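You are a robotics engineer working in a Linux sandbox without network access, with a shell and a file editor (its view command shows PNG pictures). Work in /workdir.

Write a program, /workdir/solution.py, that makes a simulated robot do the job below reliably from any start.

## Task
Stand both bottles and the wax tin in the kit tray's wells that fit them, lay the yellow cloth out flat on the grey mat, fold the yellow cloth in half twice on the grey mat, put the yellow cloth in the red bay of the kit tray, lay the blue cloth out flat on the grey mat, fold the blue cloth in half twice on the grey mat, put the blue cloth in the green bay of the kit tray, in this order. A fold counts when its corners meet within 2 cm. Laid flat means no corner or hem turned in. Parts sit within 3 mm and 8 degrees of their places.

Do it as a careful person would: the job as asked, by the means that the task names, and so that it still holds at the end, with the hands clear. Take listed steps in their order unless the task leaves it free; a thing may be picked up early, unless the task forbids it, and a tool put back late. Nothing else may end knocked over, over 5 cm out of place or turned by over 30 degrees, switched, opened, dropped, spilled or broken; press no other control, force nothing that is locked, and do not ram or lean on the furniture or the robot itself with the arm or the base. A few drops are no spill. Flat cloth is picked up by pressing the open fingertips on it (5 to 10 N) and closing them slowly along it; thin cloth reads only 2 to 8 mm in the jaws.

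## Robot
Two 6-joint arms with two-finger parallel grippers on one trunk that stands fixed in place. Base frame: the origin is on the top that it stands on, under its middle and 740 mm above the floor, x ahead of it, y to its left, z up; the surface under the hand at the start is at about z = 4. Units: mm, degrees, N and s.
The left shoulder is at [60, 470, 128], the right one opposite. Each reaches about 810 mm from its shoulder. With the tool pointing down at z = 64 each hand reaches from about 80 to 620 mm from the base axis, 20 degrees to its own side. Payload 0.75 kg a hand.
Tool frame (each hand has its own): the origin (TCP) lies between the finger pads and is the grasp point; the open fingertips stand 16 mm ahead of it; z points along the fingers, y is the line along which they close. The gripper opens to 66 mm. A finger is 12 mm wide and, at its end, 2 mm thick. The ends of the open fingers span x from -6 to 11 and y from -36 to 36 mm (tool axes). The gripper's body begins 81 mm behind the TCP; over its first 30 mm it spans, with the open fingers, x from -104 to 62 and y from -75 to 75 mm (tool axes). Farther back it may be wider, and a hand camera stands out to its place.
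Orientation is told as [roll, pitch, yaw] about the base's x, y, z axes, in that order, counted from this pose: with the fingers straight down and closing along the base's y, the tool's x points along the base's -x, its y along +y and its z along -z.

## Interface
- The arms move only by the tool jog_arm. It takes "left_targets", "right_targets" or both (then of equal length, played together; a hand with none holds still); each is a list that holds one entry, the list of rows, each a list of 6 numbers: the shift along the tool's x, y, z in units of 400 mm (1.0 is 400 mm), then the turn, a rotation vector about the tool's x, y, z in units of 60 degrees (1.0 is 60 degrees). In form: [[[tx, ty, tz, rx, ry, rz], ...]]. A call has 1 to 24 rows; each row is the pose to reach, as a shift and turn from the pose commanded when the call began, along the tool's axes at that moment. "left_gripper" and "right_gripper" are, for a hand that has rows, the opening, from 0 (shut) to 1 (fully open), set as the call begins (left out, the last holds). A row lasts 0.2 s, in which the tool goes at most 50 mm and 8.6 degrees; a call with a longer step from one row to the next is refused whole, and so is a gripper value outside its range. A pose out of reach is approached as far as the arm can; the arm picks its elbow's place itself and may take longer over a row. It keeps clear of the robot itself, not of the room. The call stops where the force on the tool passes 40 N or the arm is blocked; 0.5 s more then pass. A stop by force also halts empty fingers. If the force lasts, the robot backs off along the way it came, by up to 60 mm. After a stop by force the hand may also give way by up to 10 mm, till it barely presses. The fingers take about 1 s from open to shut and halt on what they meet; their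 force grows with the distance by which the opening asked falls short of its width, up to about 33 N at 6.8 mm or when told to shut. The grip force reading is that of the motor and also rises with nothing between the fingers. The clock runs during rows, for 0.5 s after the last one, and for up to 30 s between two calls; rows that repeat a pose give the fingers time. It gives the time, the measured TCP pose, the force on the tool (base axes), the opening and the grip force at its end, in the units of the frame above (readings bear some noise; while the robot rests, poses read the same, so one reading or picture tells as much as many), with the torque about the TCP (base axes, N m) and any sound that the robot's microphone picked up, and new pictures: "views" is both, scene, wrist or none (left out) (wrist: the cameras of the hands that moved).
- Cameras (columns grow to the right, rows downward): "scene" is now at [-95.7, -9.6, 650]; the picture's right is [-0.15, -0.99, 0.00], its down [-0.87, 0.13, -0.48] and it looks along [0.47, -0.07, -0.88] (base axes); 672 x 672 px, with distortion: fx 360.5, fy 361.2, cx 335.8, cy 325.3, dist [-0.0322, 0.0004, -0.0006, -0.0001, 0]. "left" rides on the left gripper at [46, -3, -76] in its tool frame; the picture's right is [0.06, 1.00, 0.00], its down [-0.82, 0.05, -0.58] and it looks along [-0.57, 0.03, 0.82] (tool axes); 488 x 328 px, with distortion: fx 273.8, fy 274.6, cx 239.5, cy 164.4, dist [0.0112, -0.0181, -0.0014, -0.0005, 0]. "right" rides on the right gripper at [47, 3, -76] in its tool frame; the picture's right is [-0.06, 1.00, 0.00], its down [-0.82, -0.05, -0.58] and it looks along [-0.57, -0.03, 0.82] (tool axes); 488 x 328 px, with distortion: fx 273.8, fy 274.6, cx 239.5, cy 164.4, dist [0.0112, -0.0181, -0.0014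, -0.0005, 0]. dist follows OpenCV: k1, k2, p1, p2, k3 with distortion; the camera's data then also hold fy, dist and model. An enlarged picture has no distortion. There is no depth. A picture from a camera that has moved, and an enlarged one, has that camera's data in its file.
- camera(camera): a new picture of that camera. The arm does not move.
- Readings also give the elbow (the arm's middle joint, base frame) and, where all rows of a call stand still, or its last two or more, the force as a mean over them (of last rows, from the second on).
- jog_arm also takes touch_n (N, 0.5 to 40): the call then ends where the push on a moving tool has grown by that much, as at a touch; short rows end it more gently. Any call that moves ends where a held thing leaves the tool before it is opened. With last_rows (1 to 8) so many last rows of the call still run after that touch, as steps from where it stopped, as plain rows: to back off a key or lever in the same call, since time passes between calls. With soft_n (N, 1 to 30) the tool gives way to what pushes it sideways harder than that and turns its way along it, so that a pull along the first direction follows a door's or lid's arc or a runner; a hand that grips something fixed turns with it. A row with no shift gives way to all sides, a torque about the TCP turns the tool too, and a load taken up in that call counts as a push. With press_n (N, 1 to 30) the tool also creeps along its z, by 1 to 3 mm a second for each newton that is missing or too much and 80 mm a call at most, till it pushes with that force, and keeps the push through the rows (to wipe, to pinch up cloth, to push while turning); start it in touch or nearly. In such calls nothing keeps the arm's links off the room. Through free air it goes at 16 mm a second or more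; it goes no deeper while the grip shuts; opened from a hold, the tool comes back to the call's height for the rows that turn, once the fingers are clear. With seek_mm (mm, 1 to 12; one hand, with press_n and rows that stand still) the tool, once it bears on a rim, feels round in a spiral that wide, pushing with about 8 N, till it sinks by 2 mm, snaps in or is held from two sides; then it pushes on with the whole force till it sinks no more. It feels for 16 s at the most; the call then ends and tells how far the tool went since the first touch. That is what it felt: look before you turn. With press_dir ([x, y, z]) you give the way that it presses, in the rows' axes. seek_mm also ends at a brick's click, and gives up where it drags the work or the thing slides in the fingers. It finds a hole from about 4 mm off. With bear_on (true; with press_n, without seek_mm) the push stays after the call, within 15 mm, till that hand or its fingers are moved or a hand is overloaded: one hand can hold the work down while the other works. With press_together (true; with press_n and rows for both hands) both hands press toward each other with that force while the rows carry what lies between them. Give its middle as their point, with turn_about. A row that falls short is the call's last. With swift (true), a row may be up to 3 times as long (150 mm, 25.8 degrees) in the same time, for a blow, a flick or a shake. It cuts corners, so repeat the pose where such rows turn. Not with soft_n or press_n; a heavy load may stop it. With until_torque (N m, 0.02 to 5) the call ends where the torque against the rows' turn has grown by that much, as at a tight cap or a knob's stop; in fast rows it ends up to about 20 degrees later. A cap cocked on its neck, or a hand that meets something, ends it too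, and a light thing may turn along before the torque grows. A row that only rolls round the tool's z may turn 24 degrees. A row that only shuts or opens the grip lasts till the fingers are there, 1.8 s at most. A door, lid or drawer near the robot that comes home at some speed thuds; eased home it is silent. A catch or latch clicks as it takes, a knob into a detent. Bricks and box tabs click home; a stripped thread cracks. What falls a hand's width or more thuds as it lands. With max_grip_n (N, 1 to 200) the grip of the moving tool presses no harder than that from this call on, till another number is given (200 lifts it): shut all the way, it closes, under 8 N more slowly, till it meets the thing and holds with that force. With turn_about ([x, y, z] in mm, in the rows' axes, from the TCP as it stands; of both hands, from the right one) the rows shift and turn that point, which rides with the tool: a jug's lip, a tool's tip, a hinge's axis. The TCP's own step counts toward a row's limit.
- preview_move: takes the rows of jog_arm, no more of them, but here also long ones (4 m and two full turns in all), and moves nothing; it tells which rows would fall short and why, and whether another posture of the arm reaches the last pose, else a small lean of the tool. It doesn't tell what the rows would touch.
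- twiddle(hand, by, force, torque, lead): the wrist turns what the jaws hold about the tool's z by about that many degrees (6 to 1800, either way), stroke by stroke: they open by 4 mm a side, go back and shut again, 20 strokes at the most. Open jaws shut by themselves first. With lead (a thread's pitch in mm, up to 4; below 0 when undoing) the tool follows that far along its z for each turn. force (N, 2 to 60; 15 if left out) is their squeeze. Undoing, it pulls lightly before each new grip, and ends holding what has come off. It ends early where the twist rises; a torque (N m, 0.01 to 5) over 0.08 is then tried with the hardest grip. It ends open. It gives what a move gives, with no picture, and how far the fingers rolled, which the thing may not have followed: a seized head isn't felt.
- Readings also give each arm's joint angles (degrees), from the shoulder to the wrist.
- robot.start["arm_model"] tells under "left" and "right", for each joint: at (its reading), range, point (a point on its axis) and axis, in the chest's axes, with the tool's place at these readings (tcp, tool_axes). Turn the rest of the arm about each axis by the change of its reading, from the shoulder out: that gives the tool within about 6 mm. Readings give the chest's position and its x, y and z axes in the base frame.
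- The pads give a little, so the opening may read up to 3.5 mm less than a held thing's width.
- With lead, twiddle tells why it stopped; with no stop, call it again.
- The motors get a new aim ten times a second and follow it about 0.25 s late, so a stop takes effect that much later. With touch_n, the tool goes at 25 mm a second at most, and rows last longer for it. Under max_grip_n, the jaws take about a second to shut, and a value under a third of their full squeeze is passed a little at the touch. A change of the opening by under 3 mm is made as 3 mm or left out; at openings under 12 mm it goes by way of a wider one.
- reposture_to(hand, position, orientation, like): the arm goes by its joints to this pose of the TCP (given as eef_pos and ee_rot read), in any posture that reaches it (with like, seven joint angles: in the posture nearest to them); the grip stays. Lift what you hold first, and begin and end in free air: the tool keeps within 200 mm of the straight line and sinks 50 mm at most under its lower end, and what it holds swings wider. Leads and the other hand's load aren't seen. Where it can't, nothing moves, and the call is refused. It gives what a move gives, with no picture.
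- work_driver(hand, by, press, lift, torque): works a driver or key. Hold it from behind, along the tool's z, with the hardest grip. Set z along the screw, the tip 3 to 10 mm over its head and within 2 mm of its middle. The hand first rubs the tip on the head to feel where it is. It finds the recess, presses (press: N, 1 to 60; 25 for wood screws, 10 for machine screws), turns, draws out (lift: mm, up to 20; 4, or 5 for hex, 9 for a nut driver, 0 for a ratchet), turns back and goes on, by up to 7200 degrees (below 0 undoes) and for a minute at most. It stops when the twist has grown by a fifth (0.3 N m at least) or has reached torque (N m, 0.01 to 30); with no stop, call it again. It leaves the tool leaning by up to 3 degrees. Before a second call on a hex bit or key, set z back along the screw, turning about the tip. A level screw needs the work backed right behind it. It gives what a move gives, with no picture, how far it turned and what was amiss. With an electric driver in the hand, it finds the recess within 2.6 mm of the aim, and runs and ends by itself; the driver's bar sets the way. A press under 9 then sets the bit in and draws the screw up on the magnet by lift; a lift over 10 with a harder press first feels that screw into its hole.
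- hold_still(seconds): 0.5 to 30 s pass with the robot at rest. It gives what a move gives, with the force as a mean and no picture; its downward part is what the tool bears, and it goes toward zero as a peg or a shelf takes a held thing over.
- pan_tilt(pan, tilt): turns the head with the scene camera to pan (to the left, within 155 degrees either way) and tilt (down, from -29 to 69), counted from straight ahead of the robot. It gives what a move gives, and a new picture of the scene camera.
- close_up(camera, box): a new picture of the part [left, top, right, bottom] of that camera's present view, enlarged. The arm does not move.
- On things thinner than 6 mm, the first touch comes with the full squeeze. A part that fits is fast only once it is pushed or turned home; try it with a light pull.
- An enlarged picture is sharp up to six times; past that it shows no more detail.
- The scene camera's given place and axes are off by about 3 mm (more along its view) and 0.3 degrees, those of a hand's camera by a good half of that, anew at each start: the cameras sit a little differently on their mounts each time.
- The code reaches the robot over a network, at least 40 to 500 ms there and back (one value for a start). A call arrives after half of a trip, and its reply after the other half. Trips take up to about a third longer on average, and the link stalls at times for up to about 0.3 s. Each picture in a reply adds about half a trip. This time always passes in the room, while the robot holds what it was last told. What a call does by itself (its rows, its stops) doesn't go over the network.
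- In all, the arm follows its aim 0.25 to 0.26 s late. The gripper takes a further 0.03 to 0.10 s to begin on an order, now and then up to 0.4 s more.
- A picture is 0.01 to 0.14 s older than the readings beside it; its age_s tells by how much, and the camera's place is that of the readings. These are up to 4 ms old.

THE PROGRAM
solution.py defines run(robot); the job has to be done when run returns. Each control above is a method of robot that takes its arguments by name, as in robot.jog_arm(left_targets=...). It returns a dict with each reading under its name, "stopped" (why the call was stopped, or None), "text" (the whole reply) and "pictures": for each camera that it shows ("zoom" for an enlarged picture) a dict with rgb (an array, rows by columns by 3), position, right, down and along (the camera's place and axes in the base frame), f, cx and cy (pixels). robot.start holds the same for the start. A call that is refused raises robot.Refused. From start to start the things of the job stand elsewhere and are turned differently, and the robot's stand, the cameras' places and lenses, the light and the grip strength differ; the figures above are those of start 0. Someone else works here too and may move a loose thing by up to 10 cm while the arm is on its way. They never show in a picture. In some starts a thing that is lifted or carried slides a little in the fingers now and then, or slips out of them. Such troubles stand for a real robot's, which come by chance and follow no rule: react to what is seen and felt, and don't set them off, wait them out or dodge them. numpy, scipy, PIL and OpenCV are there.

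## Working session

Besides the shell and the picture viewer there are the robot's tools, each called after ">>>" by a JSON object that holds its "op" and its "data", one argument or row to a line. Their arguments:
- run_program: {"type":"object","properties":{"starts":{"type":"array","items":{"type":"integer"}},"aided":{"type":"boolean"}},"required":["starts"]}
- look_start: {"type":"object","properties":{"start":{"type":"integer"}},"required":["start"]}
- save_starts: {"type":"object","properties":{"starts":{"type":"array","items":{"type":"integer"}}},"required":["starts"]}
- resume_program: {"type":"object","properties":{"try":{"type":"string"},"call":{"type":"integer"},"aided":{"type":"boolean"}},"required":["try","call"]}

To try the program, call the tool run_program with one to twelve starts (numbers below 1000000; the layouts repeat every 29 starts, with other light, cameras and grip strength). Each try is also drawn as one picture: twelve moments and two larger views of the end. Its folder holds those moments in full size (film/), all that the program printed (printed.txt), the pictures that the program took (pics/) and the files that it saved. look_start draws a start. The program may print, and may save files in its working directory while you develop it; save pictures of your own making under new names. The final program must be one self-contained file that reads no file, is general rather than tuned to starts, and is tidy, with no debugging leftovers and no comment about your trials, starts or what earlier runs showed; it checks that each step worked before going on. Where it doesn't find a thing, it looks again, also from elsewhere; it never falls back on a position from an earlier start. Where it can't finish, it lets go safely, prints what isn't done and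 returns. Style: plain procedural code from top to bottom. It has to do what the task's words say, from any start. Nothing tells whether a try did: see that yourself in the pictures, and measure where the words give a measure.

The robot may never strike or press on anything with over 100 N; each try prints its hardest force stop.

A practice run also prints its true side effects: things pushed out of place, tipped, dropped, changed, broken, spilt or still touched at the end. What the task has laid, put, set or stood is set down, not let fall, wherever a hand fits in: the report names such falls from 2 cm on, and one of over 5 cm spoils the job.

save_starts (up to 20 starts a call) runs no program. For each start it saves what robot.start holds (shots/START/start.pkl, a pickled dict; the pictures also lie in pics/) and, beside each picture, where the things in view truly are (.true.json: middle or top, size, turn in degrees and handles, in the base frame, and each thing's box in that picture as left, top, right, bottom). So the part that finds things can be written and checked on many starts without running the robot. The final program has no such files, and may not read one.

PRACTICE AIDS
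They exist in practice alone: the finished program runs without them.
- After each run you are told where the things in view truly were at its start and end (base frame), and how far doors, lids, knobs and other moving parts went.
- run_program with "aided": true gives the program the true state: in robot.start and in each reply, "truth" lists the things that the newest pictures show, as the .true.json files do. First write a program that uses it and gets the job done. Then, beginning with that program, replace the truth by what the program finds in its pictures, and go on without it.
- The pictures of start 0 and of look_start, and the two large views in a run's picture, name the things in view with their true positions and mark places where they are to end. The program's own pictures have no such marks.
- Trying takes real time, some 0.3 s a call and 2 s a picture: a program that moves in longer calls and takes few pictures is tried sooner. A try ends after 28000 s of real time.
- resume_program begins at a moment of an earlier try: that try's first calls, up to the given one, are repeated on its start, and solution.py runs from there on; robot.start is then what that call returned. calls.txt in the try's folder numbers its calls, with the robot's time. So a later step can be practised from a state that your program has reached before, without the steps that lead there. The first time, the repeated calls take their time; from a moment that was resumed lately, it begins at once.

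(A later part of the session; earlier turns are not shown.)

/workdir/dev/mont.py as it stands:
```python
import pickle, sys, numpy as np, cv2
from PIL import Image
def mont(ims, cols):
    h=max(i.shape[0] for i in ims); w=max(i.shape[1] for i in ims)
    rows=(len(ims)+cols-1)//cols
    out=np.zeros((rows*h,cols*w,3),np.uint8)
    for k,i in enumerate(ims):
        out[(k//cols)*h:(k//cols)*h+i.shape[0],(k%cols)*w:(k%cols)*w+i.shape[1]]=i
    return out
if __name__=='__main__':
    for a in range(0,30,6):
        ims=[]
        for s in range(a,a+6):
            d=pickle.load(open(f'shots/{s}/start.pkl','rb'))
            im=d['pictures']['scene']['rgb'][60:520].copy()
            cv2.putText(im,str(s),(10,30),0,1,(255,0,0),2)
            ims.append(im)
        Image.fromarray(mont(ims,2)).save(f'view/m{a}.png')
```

View /workdir/view/m0.png

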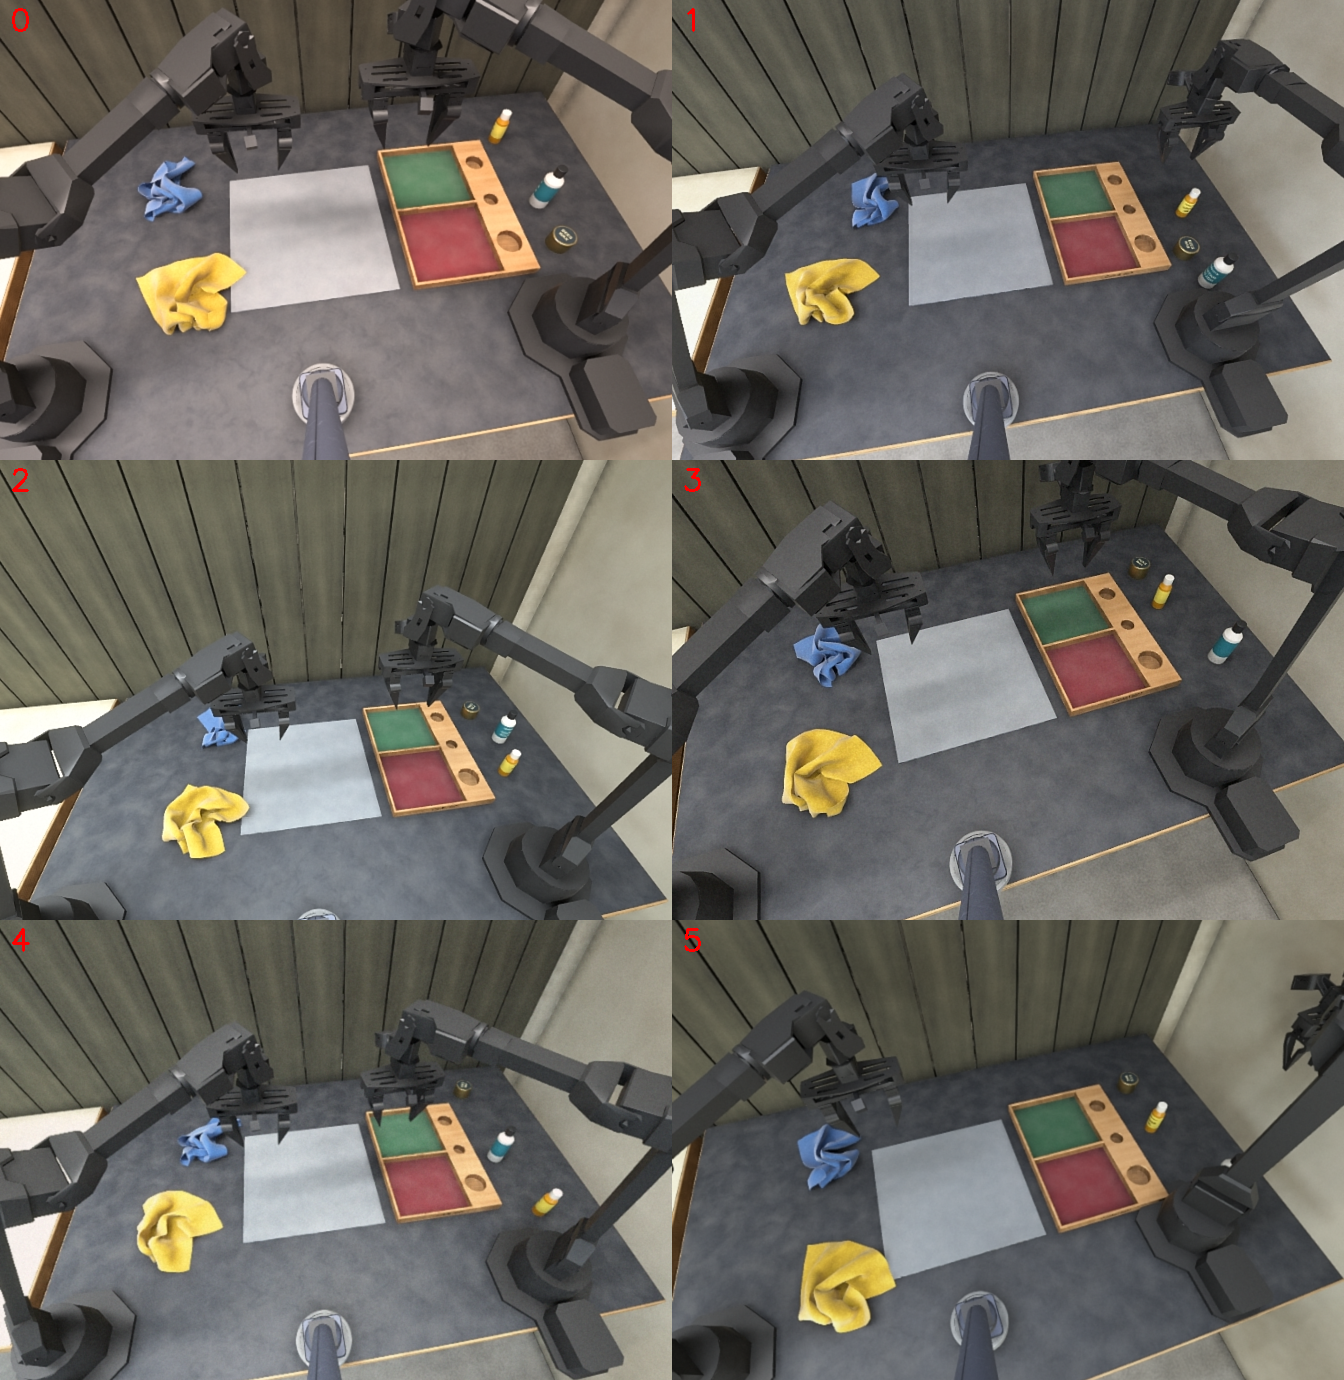

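View /workdir/view/m6.png

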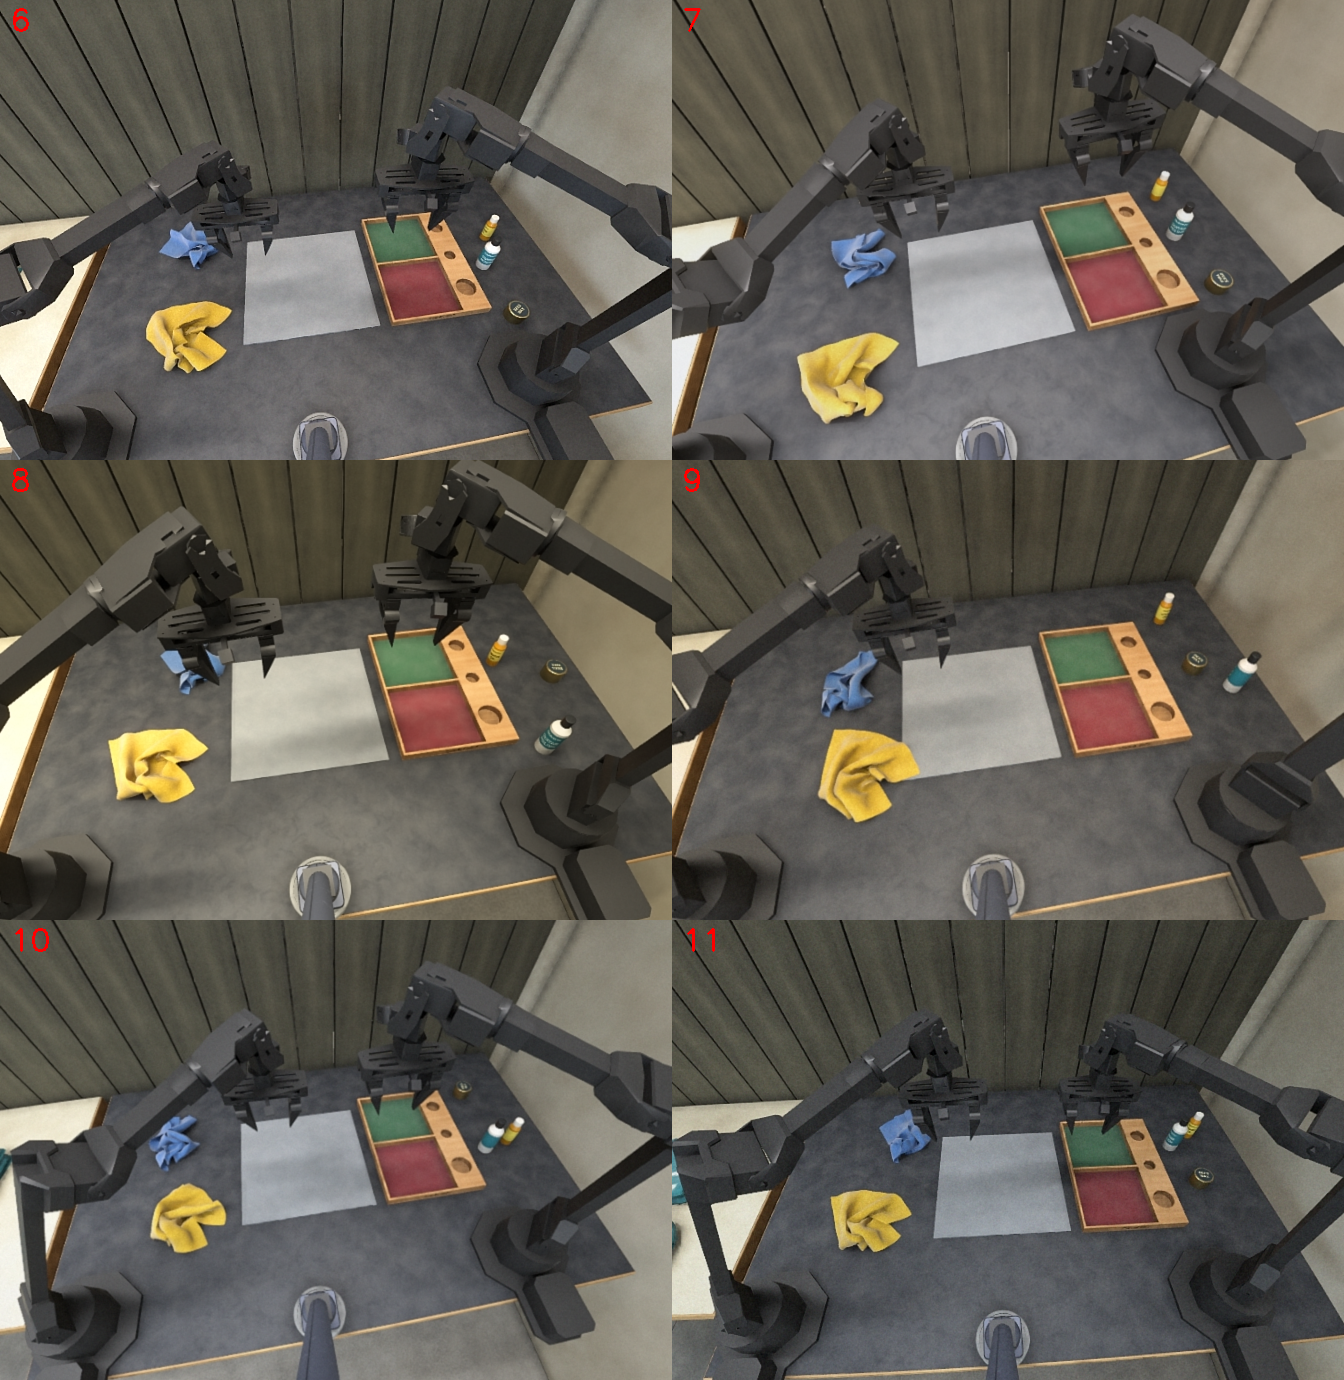

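View /workdir/view/m24.png

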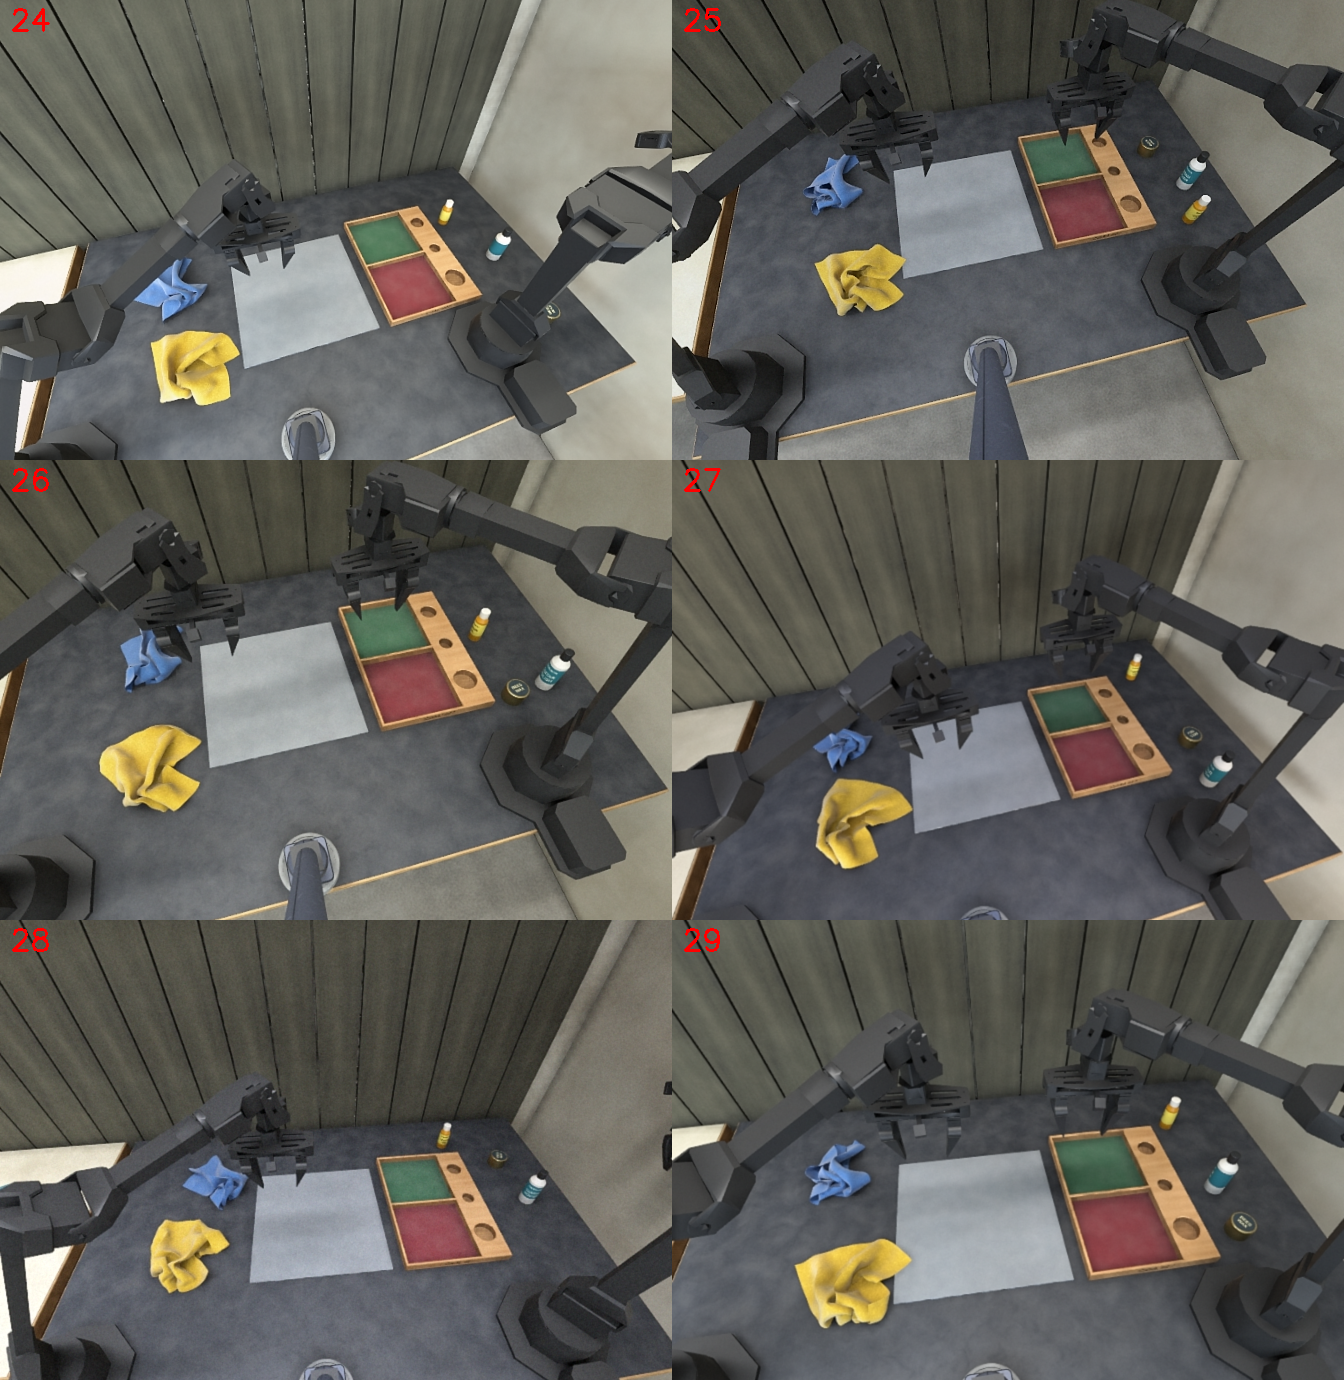

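```bash
cd /workdir; cat > dev/lib0.py <<'E'
import time, pickle
import numpy as np, cv2
from scipy.spatial.transform import Rotation as Rot
R0=np.diag([-1.,1.,-1.])
def rot(rpy): return Rot.from_euler('xyz',rpy,degrees=True).as_matrix()@R0
def rpy(R): return Rot.from_matrix(R@R0).as_euler('xyz',degrees=True)
class B: pass
S=B()
LOG=[]
def note(r,tag):
    S.r=r
    d={k:v for k,v in r.items() if k!='pictures'}
    d['pictures']={c:{k:v for k,v in p.items()} for c,p in r.get('pictures',{}).items()}
    d['tag']=tag; d['cmd']={h:(S.cmd[h][0].copy(),S.cmd[h][1].copy()) for h in S.cmd}; d['wall']=time.time()
    LOG.append(d)
    return r
def meas(h): return np.array(S.r[h+'_eef_pos']),rot(S.r[h+'_ee_rot'])
def init(robot):
    S.robot=robot; S.r=robot.start; S.cmd={h:meas(h) for h in('left','right')}
    note(robot.start,'start')
def interp(a,b,t):
    return a[0]+(b[0]-a[0])*t, Rot.from_rotvec(Rot.from_matrix(b[1]@a[1].T).as_rotvec()*t).as_matrix()@a[1]
def row(c,p):
    return list(c[1].T@(p[0]-c[0])/400)+list(np.degrees(Rot.from_matrix(c[1].T@p[1]).as_rotvec())/60)
def play(paths,grip=None,tag='',**kw):
    n=len(next(iter(paths.values())))
    for a in range(0,n,24):
        args=dict(kw)
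        if a+24<n: args.pop('views',None)
        for h,p in paths.items():
            args[h+'_targets']=[[[float(v) for v in row(S.cmd[h],q)] for q in p[a:a+24]]]
            if grip and h in grip: args[h+'_gripper']=grip[h]
        t=time.time()
        r=S.robot.jog_arm(**args)
        for h,p in paths.items(): S.cmd[h]=p[a:a+24][-1]
        note(r,tag)
        print(f"[{tag}] t={r['time']} wall={time.time()-t:.1f} n={len(p[a:a+24])} stopped={r['stopped']}")
        for h in paths:
            m=meas(h)
            print('   ',h,'pos',m[0],'err',np.round(m[0]-S.cmd[h][0],1),'rerr',np.round(np.degrees(Rot.from_matrix(m[1]@S.cmd[h][1].T).as_rotvec()),1),'F',r[h+'_ft_force'],'gap',r[h+'_finger_gap'],r[h+'_gripper_force'])
        if r['stopped']:
            print(r['text'][:600] if False else '', end='')
            for h in paths: S.cmd[h]=meas(h)
            return r
    return r
def go(step=40,hold=0,grip=None,tag='',left=None,right=None,**kw):
    t={h:v for h,v in(('left',left),('right',right)) if v is not None}
    t={h:(np.array(v[0],float),v[1] if np.ndim(v[1])==2 else rot(v[1])) for h,v in t.items()}
    n=1
    for h,v in t.items():
        n=max(n,int(np.ceil(np.linalg.norm(v[0]-S.cmd[h][0])/step)),int(np.ceil(np.degrees(Rot.from_matrix(v[1]@S.cmd[h][1].T).magnitude())/8)))
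    return play({h:[interp(S.cmd[h],v,(k+1)/n) for k in range(n)]+[v]*hold for h,v in t.items()},grip,tag,**kw)
def save():
    pickle.dump(LOG,open('log.pkl','wb'))
E
cat > dev/e1.py <<'E'
def run(robot):
    init(robot)
    print({k:v for k,v in robot.start.items() if k=='truth'})
    go(left=([250,420,260],[0,0,0]),right=([330,-450,300],[0,0,0]),tag='away',views='both')
    t=time.time()
    r=note(robot.pan_tilt(pan=0,tilt=52),'pt'); print(r['text'],time.time()-t)
    for box in ([150,250,330,430],[200,200,470,470],[420,230,560,370]):
        t=time.time()
        r=note(robot.close_up(camera='scene',box=box),'cu'); print(r['text'],time.time()-t,{k:(v if k!='rgb' else v.shape) for k,v in r['pictures']['zoom'].items()})
    for p,o in [([300,-330,200],[0,0,0]),([400,-400,130],[0,0,0]),([250,-330,200],[0,0,0]),([300,-100,150],[0,0,0]),([300,-100,150],[0,0,60]),([300,-100,150],[20,-20,40]),([250,-50,250],[0,20,0])]:
        go(right=(p,o),tag='look',views='wrist')
    print(S.r['text'])
    go(right=([300,-100,50],[0,0,0]),tag='low')
    r=go(right=([300,-100,0],[0,0,0]),tag='touch',touch_n=4,step=5,views='both'); print(r['text'])
    r=play({'right':[S.cmd['right']]*3},tag='hold'); print(r['text'])
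    r=play({'right':[S.cmd['right']]*8},tag='press',press_n=7); print(r['text'])
    r=play({'right':[S.cmd['right']]*8},grip={'right':0},tag='press',press_n=7,views='both'); print(r['text'])
    r=go(right=([300,-100,100],[0,0,0]),tag='up',views='wrist'); print(r['text'])
    save()
E
cat dev/lib0.py dev/e1.py > solution.py
```

```text
(no output)
```

>>> {"op": "run_program", "data": {
  "starts": [0],
  "aided": true
}}

```text
start 0: the program ran to its end; ended at 36 s after 18 calls; force stops 0; side effects: none; picture: runs/004_start0/film.png
truly, at the start (base frame, mm): white polish bottle middle [347.0, -538.0, 55.0], turned 105.0 degrees; lemon oil bottle middle [552.0, -510.0, 43.0], turned 119.0 degrees; wax tin middle [234.0, -532.0, 17.0], turned -158.0 degrees; yellow cloth middle [217.0, 231.0, 16.0], its own corners [[189.0, 257.0, 2.0], [171.0, 189.0, 36.0], [260.0, 122.0, 7.0], [281.0, 345.0, 5.0]], 40% lying open; grey mat top [345.0, -10.0, 4.0], turned -90.0 degrees; red bay of the kit tray top [267.0, -297.0, 5.0], turned -90.0 degrees; blue cloth middle [496.0, 291.0, 15.0], its own corners [[422.0, 325.0, 1.0], [485.0, 272.0, 1.0], [597.0, 255.0, 1.0], [527.0, 289.0, 33.0]], 23% lying open; green bay of the kit tray top [444.0, -297.0, 5.0], turned -90.0 degrees; kit tray middle [355.0, -330.0, 12.0], turned -90.0 degrees
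truly, at the end (base frame, mm): white polish bottle middle [347.0, -538.0, 55.0], turned 105.0 degrees; lemon oil bottle middle [552.0, -510.0, 43.0], turned 119.0 degrees; wax tin middle [234.0, -532.0, 17.0], turned -158.0 degrees; yellow cloth middle [217.0, 231.0, 16.0], its own corners [[189.0, 257.0, 2.0], [171.0, 189.0, 36.0], [260.0, 122.0, 7.0], [281.0, 345.0, 5.0]], 40% lying open; grey mat top [345.0, -10.0, 4.0], turned -90.0 degrees; red bay of the kit tray top [267.0, -297.0, 5.0], turned -90.0 degrees; blue cloth middle [496.0, 291.0, 15.0], its own corners [[422.0, 325.0, 1.0], [485.0, 272.0, 1.0], [597.0, 255.0, 1.0], [527.0, 289.0, 33.0]], 23% lying open; green bay of the kit tray top [444.0, -297.0, 5.0], turned -90.0 degrees; kit tray middle [355.0, -330.0, 12.0], turned -90.0 degrees
.6, 0.0, 112.3, 0.9, 98.2, 13.8]
left_elbow: [-38.2, 493.9, 417.1]
right_eef_pos: [300.5, -96.7, 20.1]
right_ee_rot: [0.4, -0.5, -0.3]
right_ft_force: [-0.3, -0.9, 7.0]
right_mean force: [-0.55, -0.89, 10.05]
right_torque: [-0.35, -0.01, -0.06]
right_finger_gap: 65.9
right_gripper_force: 0.1
right_joint angles: [57.3, 25.7, 0.0, 95.0, -0.1, 58.8, 57.6]
right_elbow: [158.8, -315.2, 373.0]
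right joints allow a turn about the tool's z of: [110.0, -230.0]
chest position: [-0.1, -0.0, 128.1]
chest axes: [[1.0, 0.0, 0.0001], [0.0, 1.0, 0.0], [-0.0001, 0.0, 1.0]]
head pan, tilt: [0.0, 52.1]
[press] t=34.2 wall=2.6 n=8 stopped=None
    right pos [ 302.3 -101.2   19.5] err [ 2.1 -4.5 -0.6] rerr [-0.4  0.  -0.4] F [-2.7, -5.9, 9.4] gap 0.0 24.0
time: 34.2
left_eef_pos: [249.3, 420.3, 259.9]
left_ee_rot: [-0.9, 0.1, -0.1]
left_ft_force: [0.4, 0.3, 0.4]
left_mean force: [0.34, -0.64, 0.52]
left_torque: [0.05, 0.08, 0.0]
left_finger_gap: 65.9
left_gripper_force: 0.2
left_joint angles: [13.8, -30.6, 0.0, 112.3, 0.9, 98.2, 13.8]
left_elbow: [-38.2, 493.9, 417.1]
right_eef_pos: [302.3, -101.2, 19.5]
right_ee_rot: [-0.1, -0.5, -0.3]
right_ft_force: [-2.7, -5.9, 9.4]
right_mean force: [-2.07, -5.44, 10.45]
right_torque: [-0.23, 0.06, 0.0]
right_finger_gap: 0.0
right_gripper_force: 24.0
right_joint angles: [56.9, 25.5, 0.0, 95.3, -0.5, 59.0, 57.4]
right_elbow: [160.0, -317.0, 373.0]
right joints allow a turn about the tool's z of: [110.0, -230.0]
chest position: [-0.1, -0.0, 128.1]
chest axes: [[1.0, 0.0, 0.0001], [0.0, 1.0, 0.0], [-0.0001, 0.0, 1.0]]
head pan, tilt: [0.0, 52.1]
[up] t=35.7 wall=1.2 n=2 stopped=None
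    right pos [ 297.9 -102.5   84.7] err [ -2.1  -2.5 -15.3] rerr [-1.   0.6  0.1] F [-0.2, -0.2, -5.0] gap 0.0 24.5
time: 35.7
left_eef_pos: [249.3, 420.3, 259.9]
left_ee_rot: [-0.9, 0.1, -0.1]
left_ft_force: [0.6, -0.5, 0.8]
left_torque: [0.05, 0.03, -0.02]
left_finger_gap: 65.9
left_gripper_force: 0.1
left_joint angles: [13.8, -30.6, 0.0, 112.3, 0.9, 98.2, 13.8]
left_elbow: [-38.2, 493.9, 417.1]
right_eef_pos: [297.9, -102.5, 84.7]
right_ee_rot: [-1.0, 0.6, 0.1]
right_ft_force: [-0.2, -0.2, -5.0]
right_torque: [0.1, -0.16, 0.0]
right_finger_gap: 0.0
right_gripper_force: 24.5
right_joint angles: [57.1, 20.4, 0.0, 89.9, 0.0, 70.9, 57.0]
right_elbow: [147.0, -335.0, 388.0]
right joints allow a turn about the tool's z of: [110.0, -230.0]
chest position: [-0.1, -0.0, 128.1]
chest axes: [[1.0, 0.0, 0.0], [0.0, 1.0, 0.0], [0.0, 0.0, 1.0]]
head pan, tilt: [0.0, 52.1]
```

```bash
cd /workdir; ls -R runs/004_start0 | head -80; cat runs/004_start0/calls.txt; grep -v -E '^(left|right|chest|head|time)' runs/004_start0/printed.txt | cut -c1-700 | head -90
```

```text
runs/004_start0:
calls.txt
film
film.png
log.pkl
pics
printed.txt
solution.py

runs/004_start0/film:
00_0s.png
01_3s.png
02_3s.png
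03_5s.png
04_10s.png
05_17s.png
06_17s.png
07_24s.png
08_27s.png
09_34s.png
10_34s.png
11_36s.png

runs/004_start0/pics:
000_left.json
000_left.png
000_right.json
000_right.png
000_scene.json
000_scene.png
001_left.json
001_left.png
001_right.json
001_right.png
001_scene.json
001_scene.png
002_scene.json
002_scene.png
003_zoom.json
003_zoom.png
004_zoom.json
004_zoom.png
005_zoom.json
005_zoom.png
006_right.json
006_right.png
007_right.json
007_right.png
009_right.json
009_right.png
010_right.json
010_right.png
011_right.json
011_right.png
013_right.json
013_right.png
014_right.json
014_right.png
017_right.json
017_right.png
017_scene.json
017_scene.png
020_right.json
020_right.png
020_scene.json
020_scene.png
021_right.json
021_right.png
1 2.8 s jog_arm
2 4.7 s pan_tilt
3 5.2 s close_up
4 5.8 s close_up
5 6.3 s close_up
6 8.1 s jog_arm
7 9.9 s jog_arm
8 12.0 s jog_arm
9 14.4 s jog_arm
10 16.9 s jog_arm
11 19.0 s jog_arm
12 21.6 s jog_arm
13 23.9 s jog_arm
14 26.6 s jog_arm
15 28.4 s jog_arm
16 30.9 s jog_arm
17 34.2 s jog_arm
18 35.7 s jog_arm
{'truth': [{'name': 'white polish bottle', 'centre': [347.0, -538.0, 55.0], 'size': [38.0, 38.0, 110.0], 'yaw': 105.0, 'tilt': 0, 'foot_top_z': [0.0, 110.0]}, {'name': 'lemon oil bottle', 'centre': [552.0, -510.0, 43.0], 'size': [29.0, 29.0, 85.0], 'yaw': 119.0, 'tilt': 0, 'foot_top_z': [0.0, 85.0]}, {'name': 'wax tin', 'centre': [234.0, -532.0, 17.0], 'size': [50.0, 50.0, 34.0], 'yaw': -158.0, 'tilt': 0, 'foot_top_z': [0.0, 34.0]}, {'name': 'yellow cloth', 'centre': [217.0, 231.0, 16.0], 'corners': [[313.0, 177.0, 8.0], [281.0, 345.0, 5.0], [153.0, 266.0, 2.0], [260.0, 122.0, 7.0]], 'top_z': 56.0, 'own_corners': [[189.0, 257.0, 2.0], [171.0, 189.0, 36.0], [260.0, 122.0, 7.0], [281.0, 345.0,
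[away] t=2.8 wall=3.0 n=10 stopped=None
    left pos [251.7 419.4 261.4] err [ 1.7 -0.6  1.4] rerr [-0.8 -0.2 -0.1] F [6.2, -1.4, 4.1] gap 65.9 0.1
    right pos [ 331.4 -449.7  296.9] err [ 1.4  0.3 -3.1] rerr [ 0.7  0.3 -0.1] F [5.4, 0.4, 1.3] gap 65.9 0.0
3.69 times; it has an f, cx and cy of its own 1.1637945175170898 {'position': array([-85. ,  -0. , 661.4]), 'right': array([ 0., -1.,  0.]), 'down': array([-0.789 ,  0.    , -0.6143]), 'along': array([ 0.6143,  0.    , -0.789 ]), 'f': 1329.9, 'cx': 693.4, 'cy': 280.5, 'age_s': 0.031, 'rgb': (672, 672, 3)}
2.46 times; it has an f, cx and cy of its own 0.993527889251709 {'position': array([-85. ,  -0. , 661.4]), 'right': array([ 0., -1.,  0.]), 'down': array([-0.789 ,  0.    , -0.6143]), 'along': array([ 0.6143,  0.    , -0.789 ]), 'f': 888.1, 'cx': 337.9, 'cy': 311.3, 'age_s': 0.029, 'rgb': (672, 672, 3)}
4.69 times; it has an f, cx and cy of its own 0.9132480621337891 {'position': array([-85. ,  -0. , 661.4]), 'right': array([ 0., -1.,  0.]), 'down': array([-0.789 ,  0.    , -0.6143]), 'along': array([ 0.6143,  0.    , -0.789 ]), 'f': 1691.6, 'cx': -395.9, 'cy': 455.9, 'age_s': 0.031, 'rgb': (672, 672, 3)}
[look] t=8.1 wall=1.3 n=4 stopped=None
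    right pos [ 300.3 -328.3  202.9] err [0.3 1.7 2.9] rerr [ 0.8 -0.3  0. ] F [0.3, 1.5, 3.8] gap 65.9 0.1
[look] t=9.9 wall=1.3 n=4 stopped=None
    right pos [ 396.3 -398.7  129.6] err [-3.7  1.3 -0.4] rerr [ 0.5  0.6 -0. ] F [-8.6, -1.1, -1.3] gap 65.9 0.1
[look] t=12.0 wall=1.6 n=5 stopped=None
    right pos [ 250.7 -327.7  200.3] err [0.7 2.3 0.3] rerr [ 0.7 -0.2 -0.1] F [6.9, 4.1, 2.7] gap 65.9 0.0
[look] t=14.4 wall=1.6 n=7 stopped=None
    right pos [ 298.9 -102.1  147.7] err [-1.1 -2.1 -2.3] rerr [ 0.1 -0.   0. ] F [-5.2, -9.5, -3.8] gap 65.9 0.0
[look] t=16.9 wall=1.6 n=8 stopped=None
    right pos [ 300.  -101.   148.6] err [ 0.  -1.  -1.4] rerr [-0.1 -0.1 -0.2] F [-4.7, -7.8, -3.4] gap 65.9 0.0
[look] t=19.0 wall=2.4 n=5 stopped=None
    right pos [300.8 -99.2 145.9] err [ 0.8  0.8 -4.1] rerr [-0.8  0.2  0.6] F [7.0, 9.4, 0.8] gap 65.9 0.1
[look] t=21.6 wall=1.6 n=8 stopped=None
    right pos [250.1 -51.8 249.9] err [ 0.1 -1.8 -0.1] rerr [ 0.1 -0.6 -0. ] F [-8.5, -15.2, -8.0] gap 65.9 0.0
[low] t=23.9 wall=1.1 n=6 stopped=None
    right pos [299.2 -97.2  55.1] err [-0.8  2.8  5.1] rerr [ 0.1 -0.2  0.4] F [2.0, 3.3, 2.4] gap 65.9 0.0
[touch] t=26.6 wall=2.7 n=10 stopped=stopped in row 9 (right hand): the force on the tool changed by as much as was asked; the commanded pose now lies on the row's line, as far along as the tool got
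    right pos [300.2 -96.7  20.1] err [ 0.2  3.3 20.1] rerr [ 0.3 -0.5  0.1] F [-1.0, -0.2, 0.3] gap 65.9 0.0
stopped in row 9 (right hand): the force on the tool changed by as much as was asked; the commanded pose now lies on the row's line, as far along as the tool got
[hold] t=28.4 wall=0.8 n=3 stopped=None
    right pos [300.2 -96.7  20.2] err [0.  0.  0.1] rerr [-0.   0.1  0.1] F [-1.1, -0.1, -1.1] gap 65.9 0.1
[press] t=30.9 wall=1.2 n=8 stopped=None
    right pos [300.5 -96.7  20.1] err [0.3 0.  0. ] rerr [ 0.1 -0.  -0.4] F [-0.3, -0.9, 7.0] gap 65.9 0.1
[press] t=34.2 wall=2.6 n=8 stopped=None
    right pos [ 302.3 -101.2   19.5] err [ 2.1 -4.5 -0.6] rerr [-0.4  0.  -0.4] F [-2.7, -5.9, 9.4] gap 0.0 24.0
[up] t=35.7 wall=1.2 n=2 stopped=None
    right pos [ 297.9 -102.5   84.7] err [ -2.1  -2.5 -15.3] rerr [-1.   0.6  0.1] F [-0.2, -0.2, -5.0] gap 0.0 24.5
```

View /workdir/runs/004_start0/film.png

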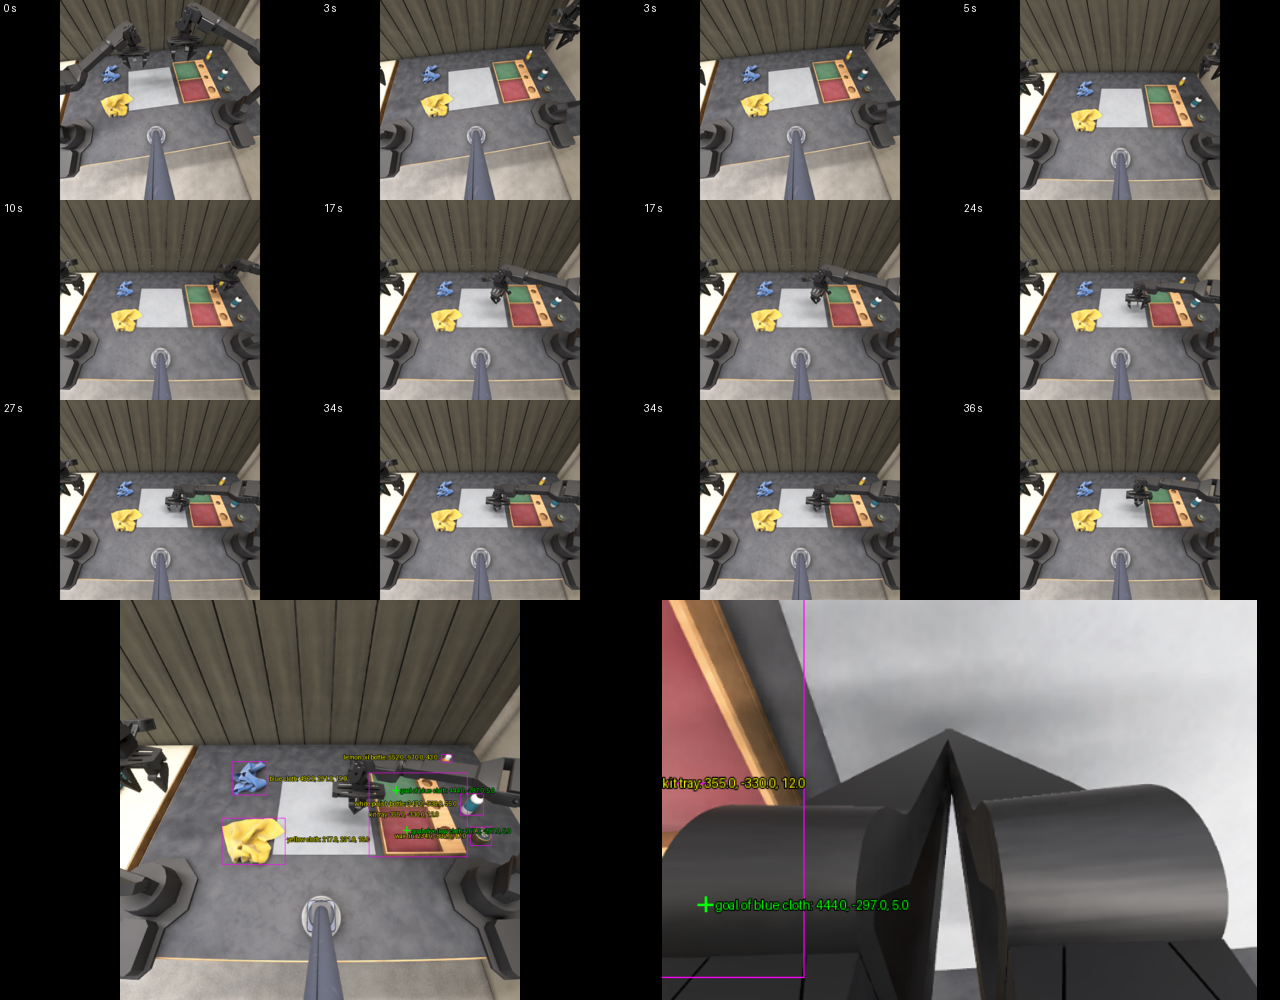

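```bash
cd /workdir; cat > dev/m.py <<'E'
#!/usr/bin/env python3
# montage: m.py out cols scale files...
import sys,numpy as np,cv2
from mont import mont
out,cols,sc=sys.argv[1],int(sys.argv[2]),float(sys.argv[3])
ims=[]
for f in sys.argv[4:]:
    im=cv2.imread(f); im=cv2.resize(im,None,fx=sc,fy=sc,interpolation=cv2.INTER_AREA)
    cv2.putText(im,f.split('/')[-1][:-4],(4,14),0,0.45,(0,255,0),1); ims.append(im)
cv2.imwrite(out,mont(ims,cols))
E
R=runs/004_start0/pics; python3 dev/m.py view/a.png 2 1 $R/003_zoom.png $R/005_zoom.png; python3 dev/m.py view/b.png 3 1 $R/00[679]_right.png $R/01[01347]_right.png $R/020_right.png
```

```text
(no output)
```

View /workdir/view/a.png

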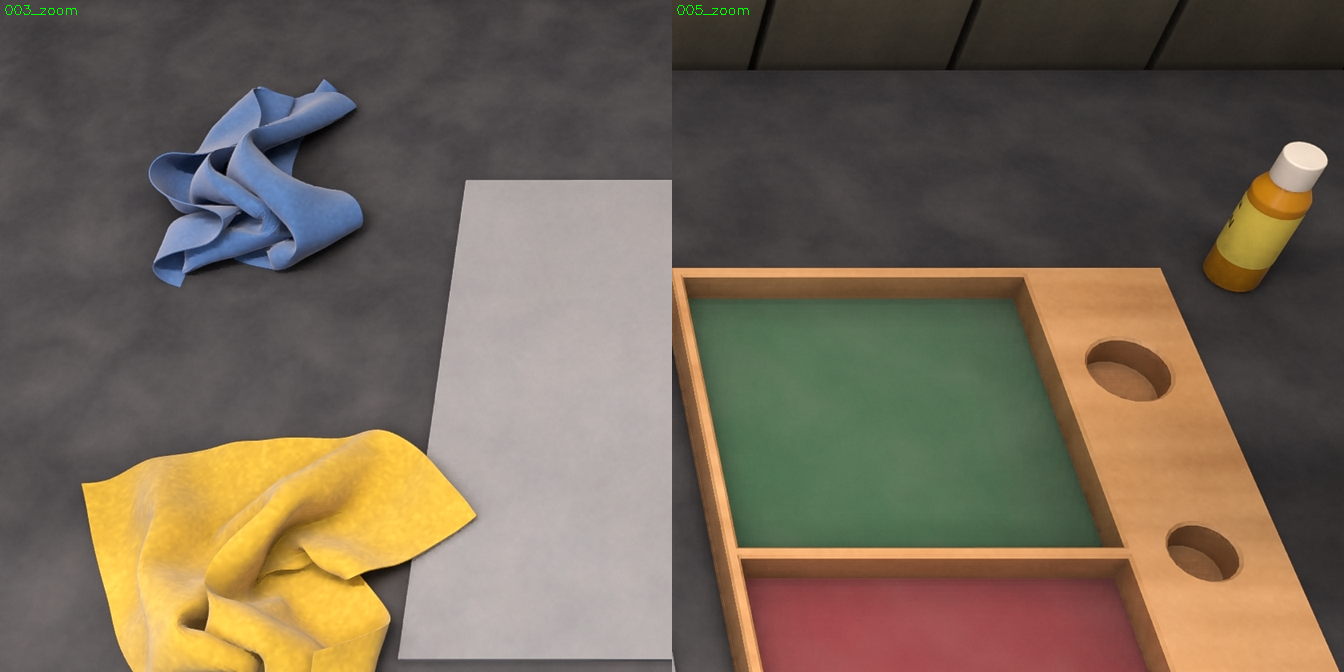

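View /workdir/view/b.png

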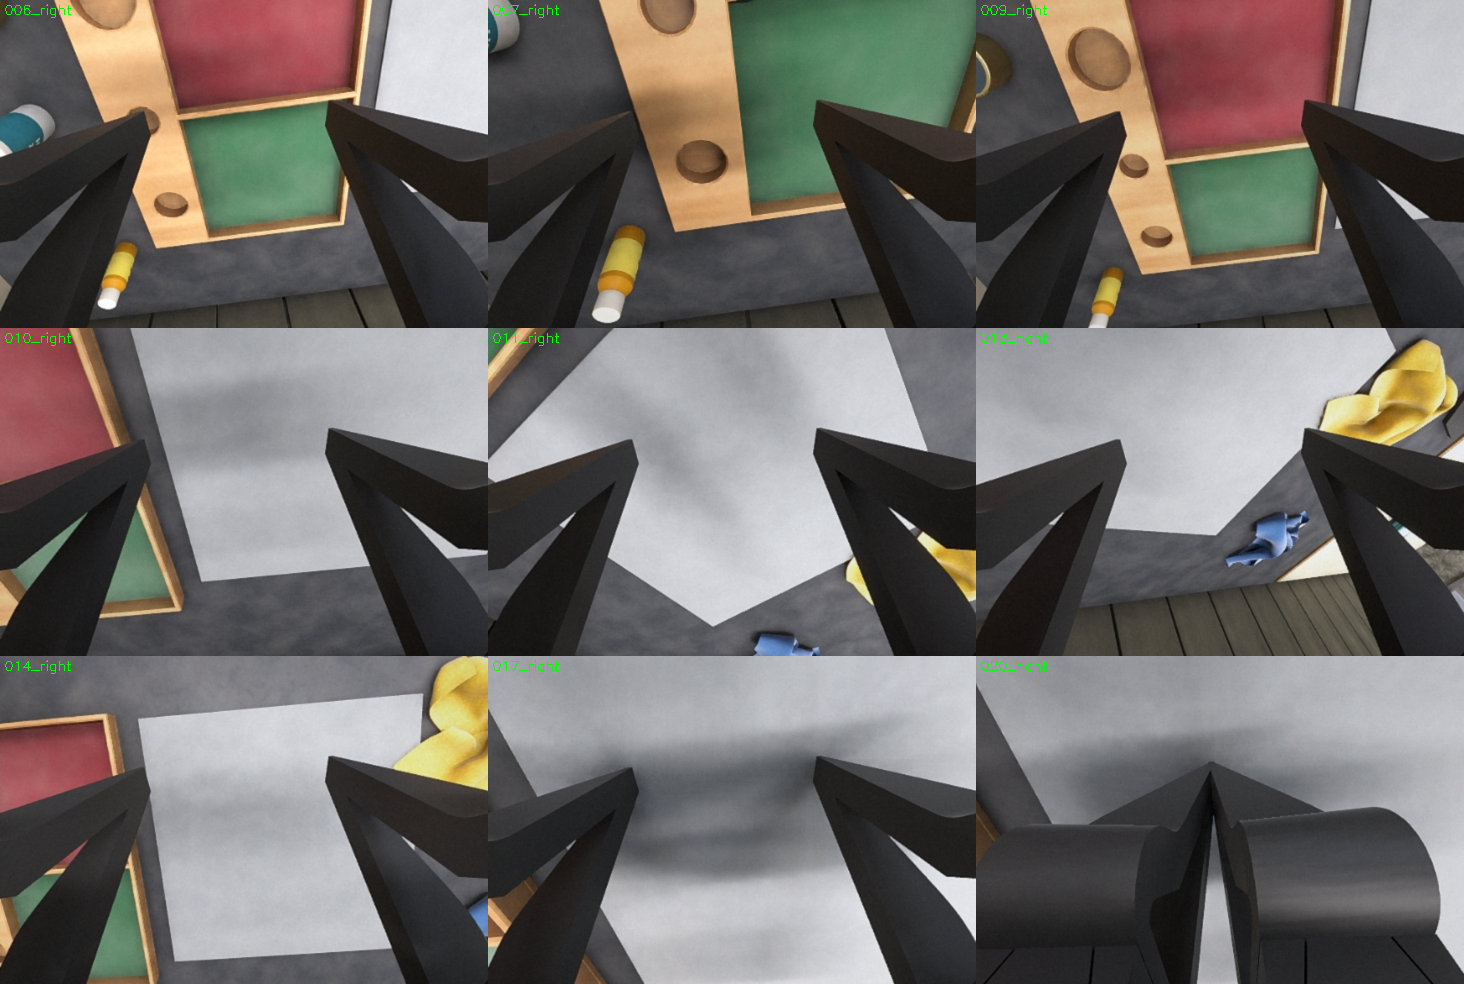

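```bash
cd /workdir; cat > dev/geo.py <<'E'
import numpy as np, cv2
def project(cam,P):
    P=np.asarray(P,float); d=P-cam['position']
    z=d@cam['along']; x=d@cam['right']/z; y=d@cam['down']/z
    if 'dist' in cam:
        k1,k2,p1,p2,k3=cam['dist']; r=x*x+y*y; g=1+k1*r+k2*r*r+k3*r**3
        x,y=x*g+2*p1*x*y+p2*(r+2*x*x), y*g+p1*(r+2*y*y)+2*p2*x*y
    return np.stack([cam['cx']+cam['f']*x,cam['cy']+cam.get('fy',cam['f'])*y],-1)
def rays(cam,uv):
    uv=np.asarray(uv,float); xd=(uv[...,0]-cam['cx'])/cam['f']; yd=(uv[...,1]-cam['cy'])/cam.get('fy',cam['f'])
    x,y=xd,yd
    if 'dist' in cam:
        k1,k2,p1,p2,k3=cam['dist']
        for _ in range(8):
            r=x*x+y*y; g=1+k1*r+k2*r*r+k3*r**3
            x,y=(xd-2*p1*x*y-p2*(r+2*x*x))/g,(yd-p1*(r+2*y*y)-2*p2*x*y)/g
    return x[...,None]*cam['right']+y[...,None]*cam['down']+cam['along']
def onplane(cam,uv,z):
    d=rays(cam,uv); t=(z-cam['position'][2])/d[...,2]
    return cam['position']+d*t[...,None]
def topview(cam,x0,x1,y0,y1,z,res=1.0):
    xs=np.arange(x1,x0,-res); ys=np.arange(y1,y0,-res)
    P=np.stack([np.repeat(xs[:,None],len(ys),1),np.repeat(ys[None],len(xs),0),np.full((len(xs),len(ys)),z)],-1)
    uv=project(cam,P).astype(np.float32)
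    return cv2.remap(cam['rgb'],uv[...,0],uv[...,1],cv2.INTER_LINEAR)
E
cat > dev/t1.py <<'E'
import pickle,numpy as np,cv2
from geo import *
from mont import mont
L=pickle.load(open('runs/004_start0/log.pkl','rb'))
def rect(c,sx,sy,z): 
    C=np.array([[c[0]+a*sx/2,c[1]+b*sy/2,z] for a,b in((1,1),(1,-1),(-1,-1),(-1,1),(1,1))])
    return np.concatenate([np.linspace(C[i],C[i+1],30) for i in range(4)])
ims=[]
for d in L:
    if d['tag']=='look':
        c=d['pictures']['right']; im=c['rgb'].copy()
        for P in (rect((345,-10),330,330,4),rect((355,-330),360,256,23)):
            P=P[(P-c['position'])@c['along']>50]
            for u in project(c,P): 
                if np.abs(u).max()<2000: cv2.circle(im,(int(u[0]),int(u[1])),1,(255,0,255),-1)
        ims.append(im)
ims.append(cv2.resize(topview(L[5]['pictures']['zoom'],300,560,-480,-180,23,0.5),None,fx=.62,fy=.62))
cv2.imwrite('view/a.png',mont(ims,3)[...,::-1])
E
python3 dev/t1.py
```

```text
(no output)
```

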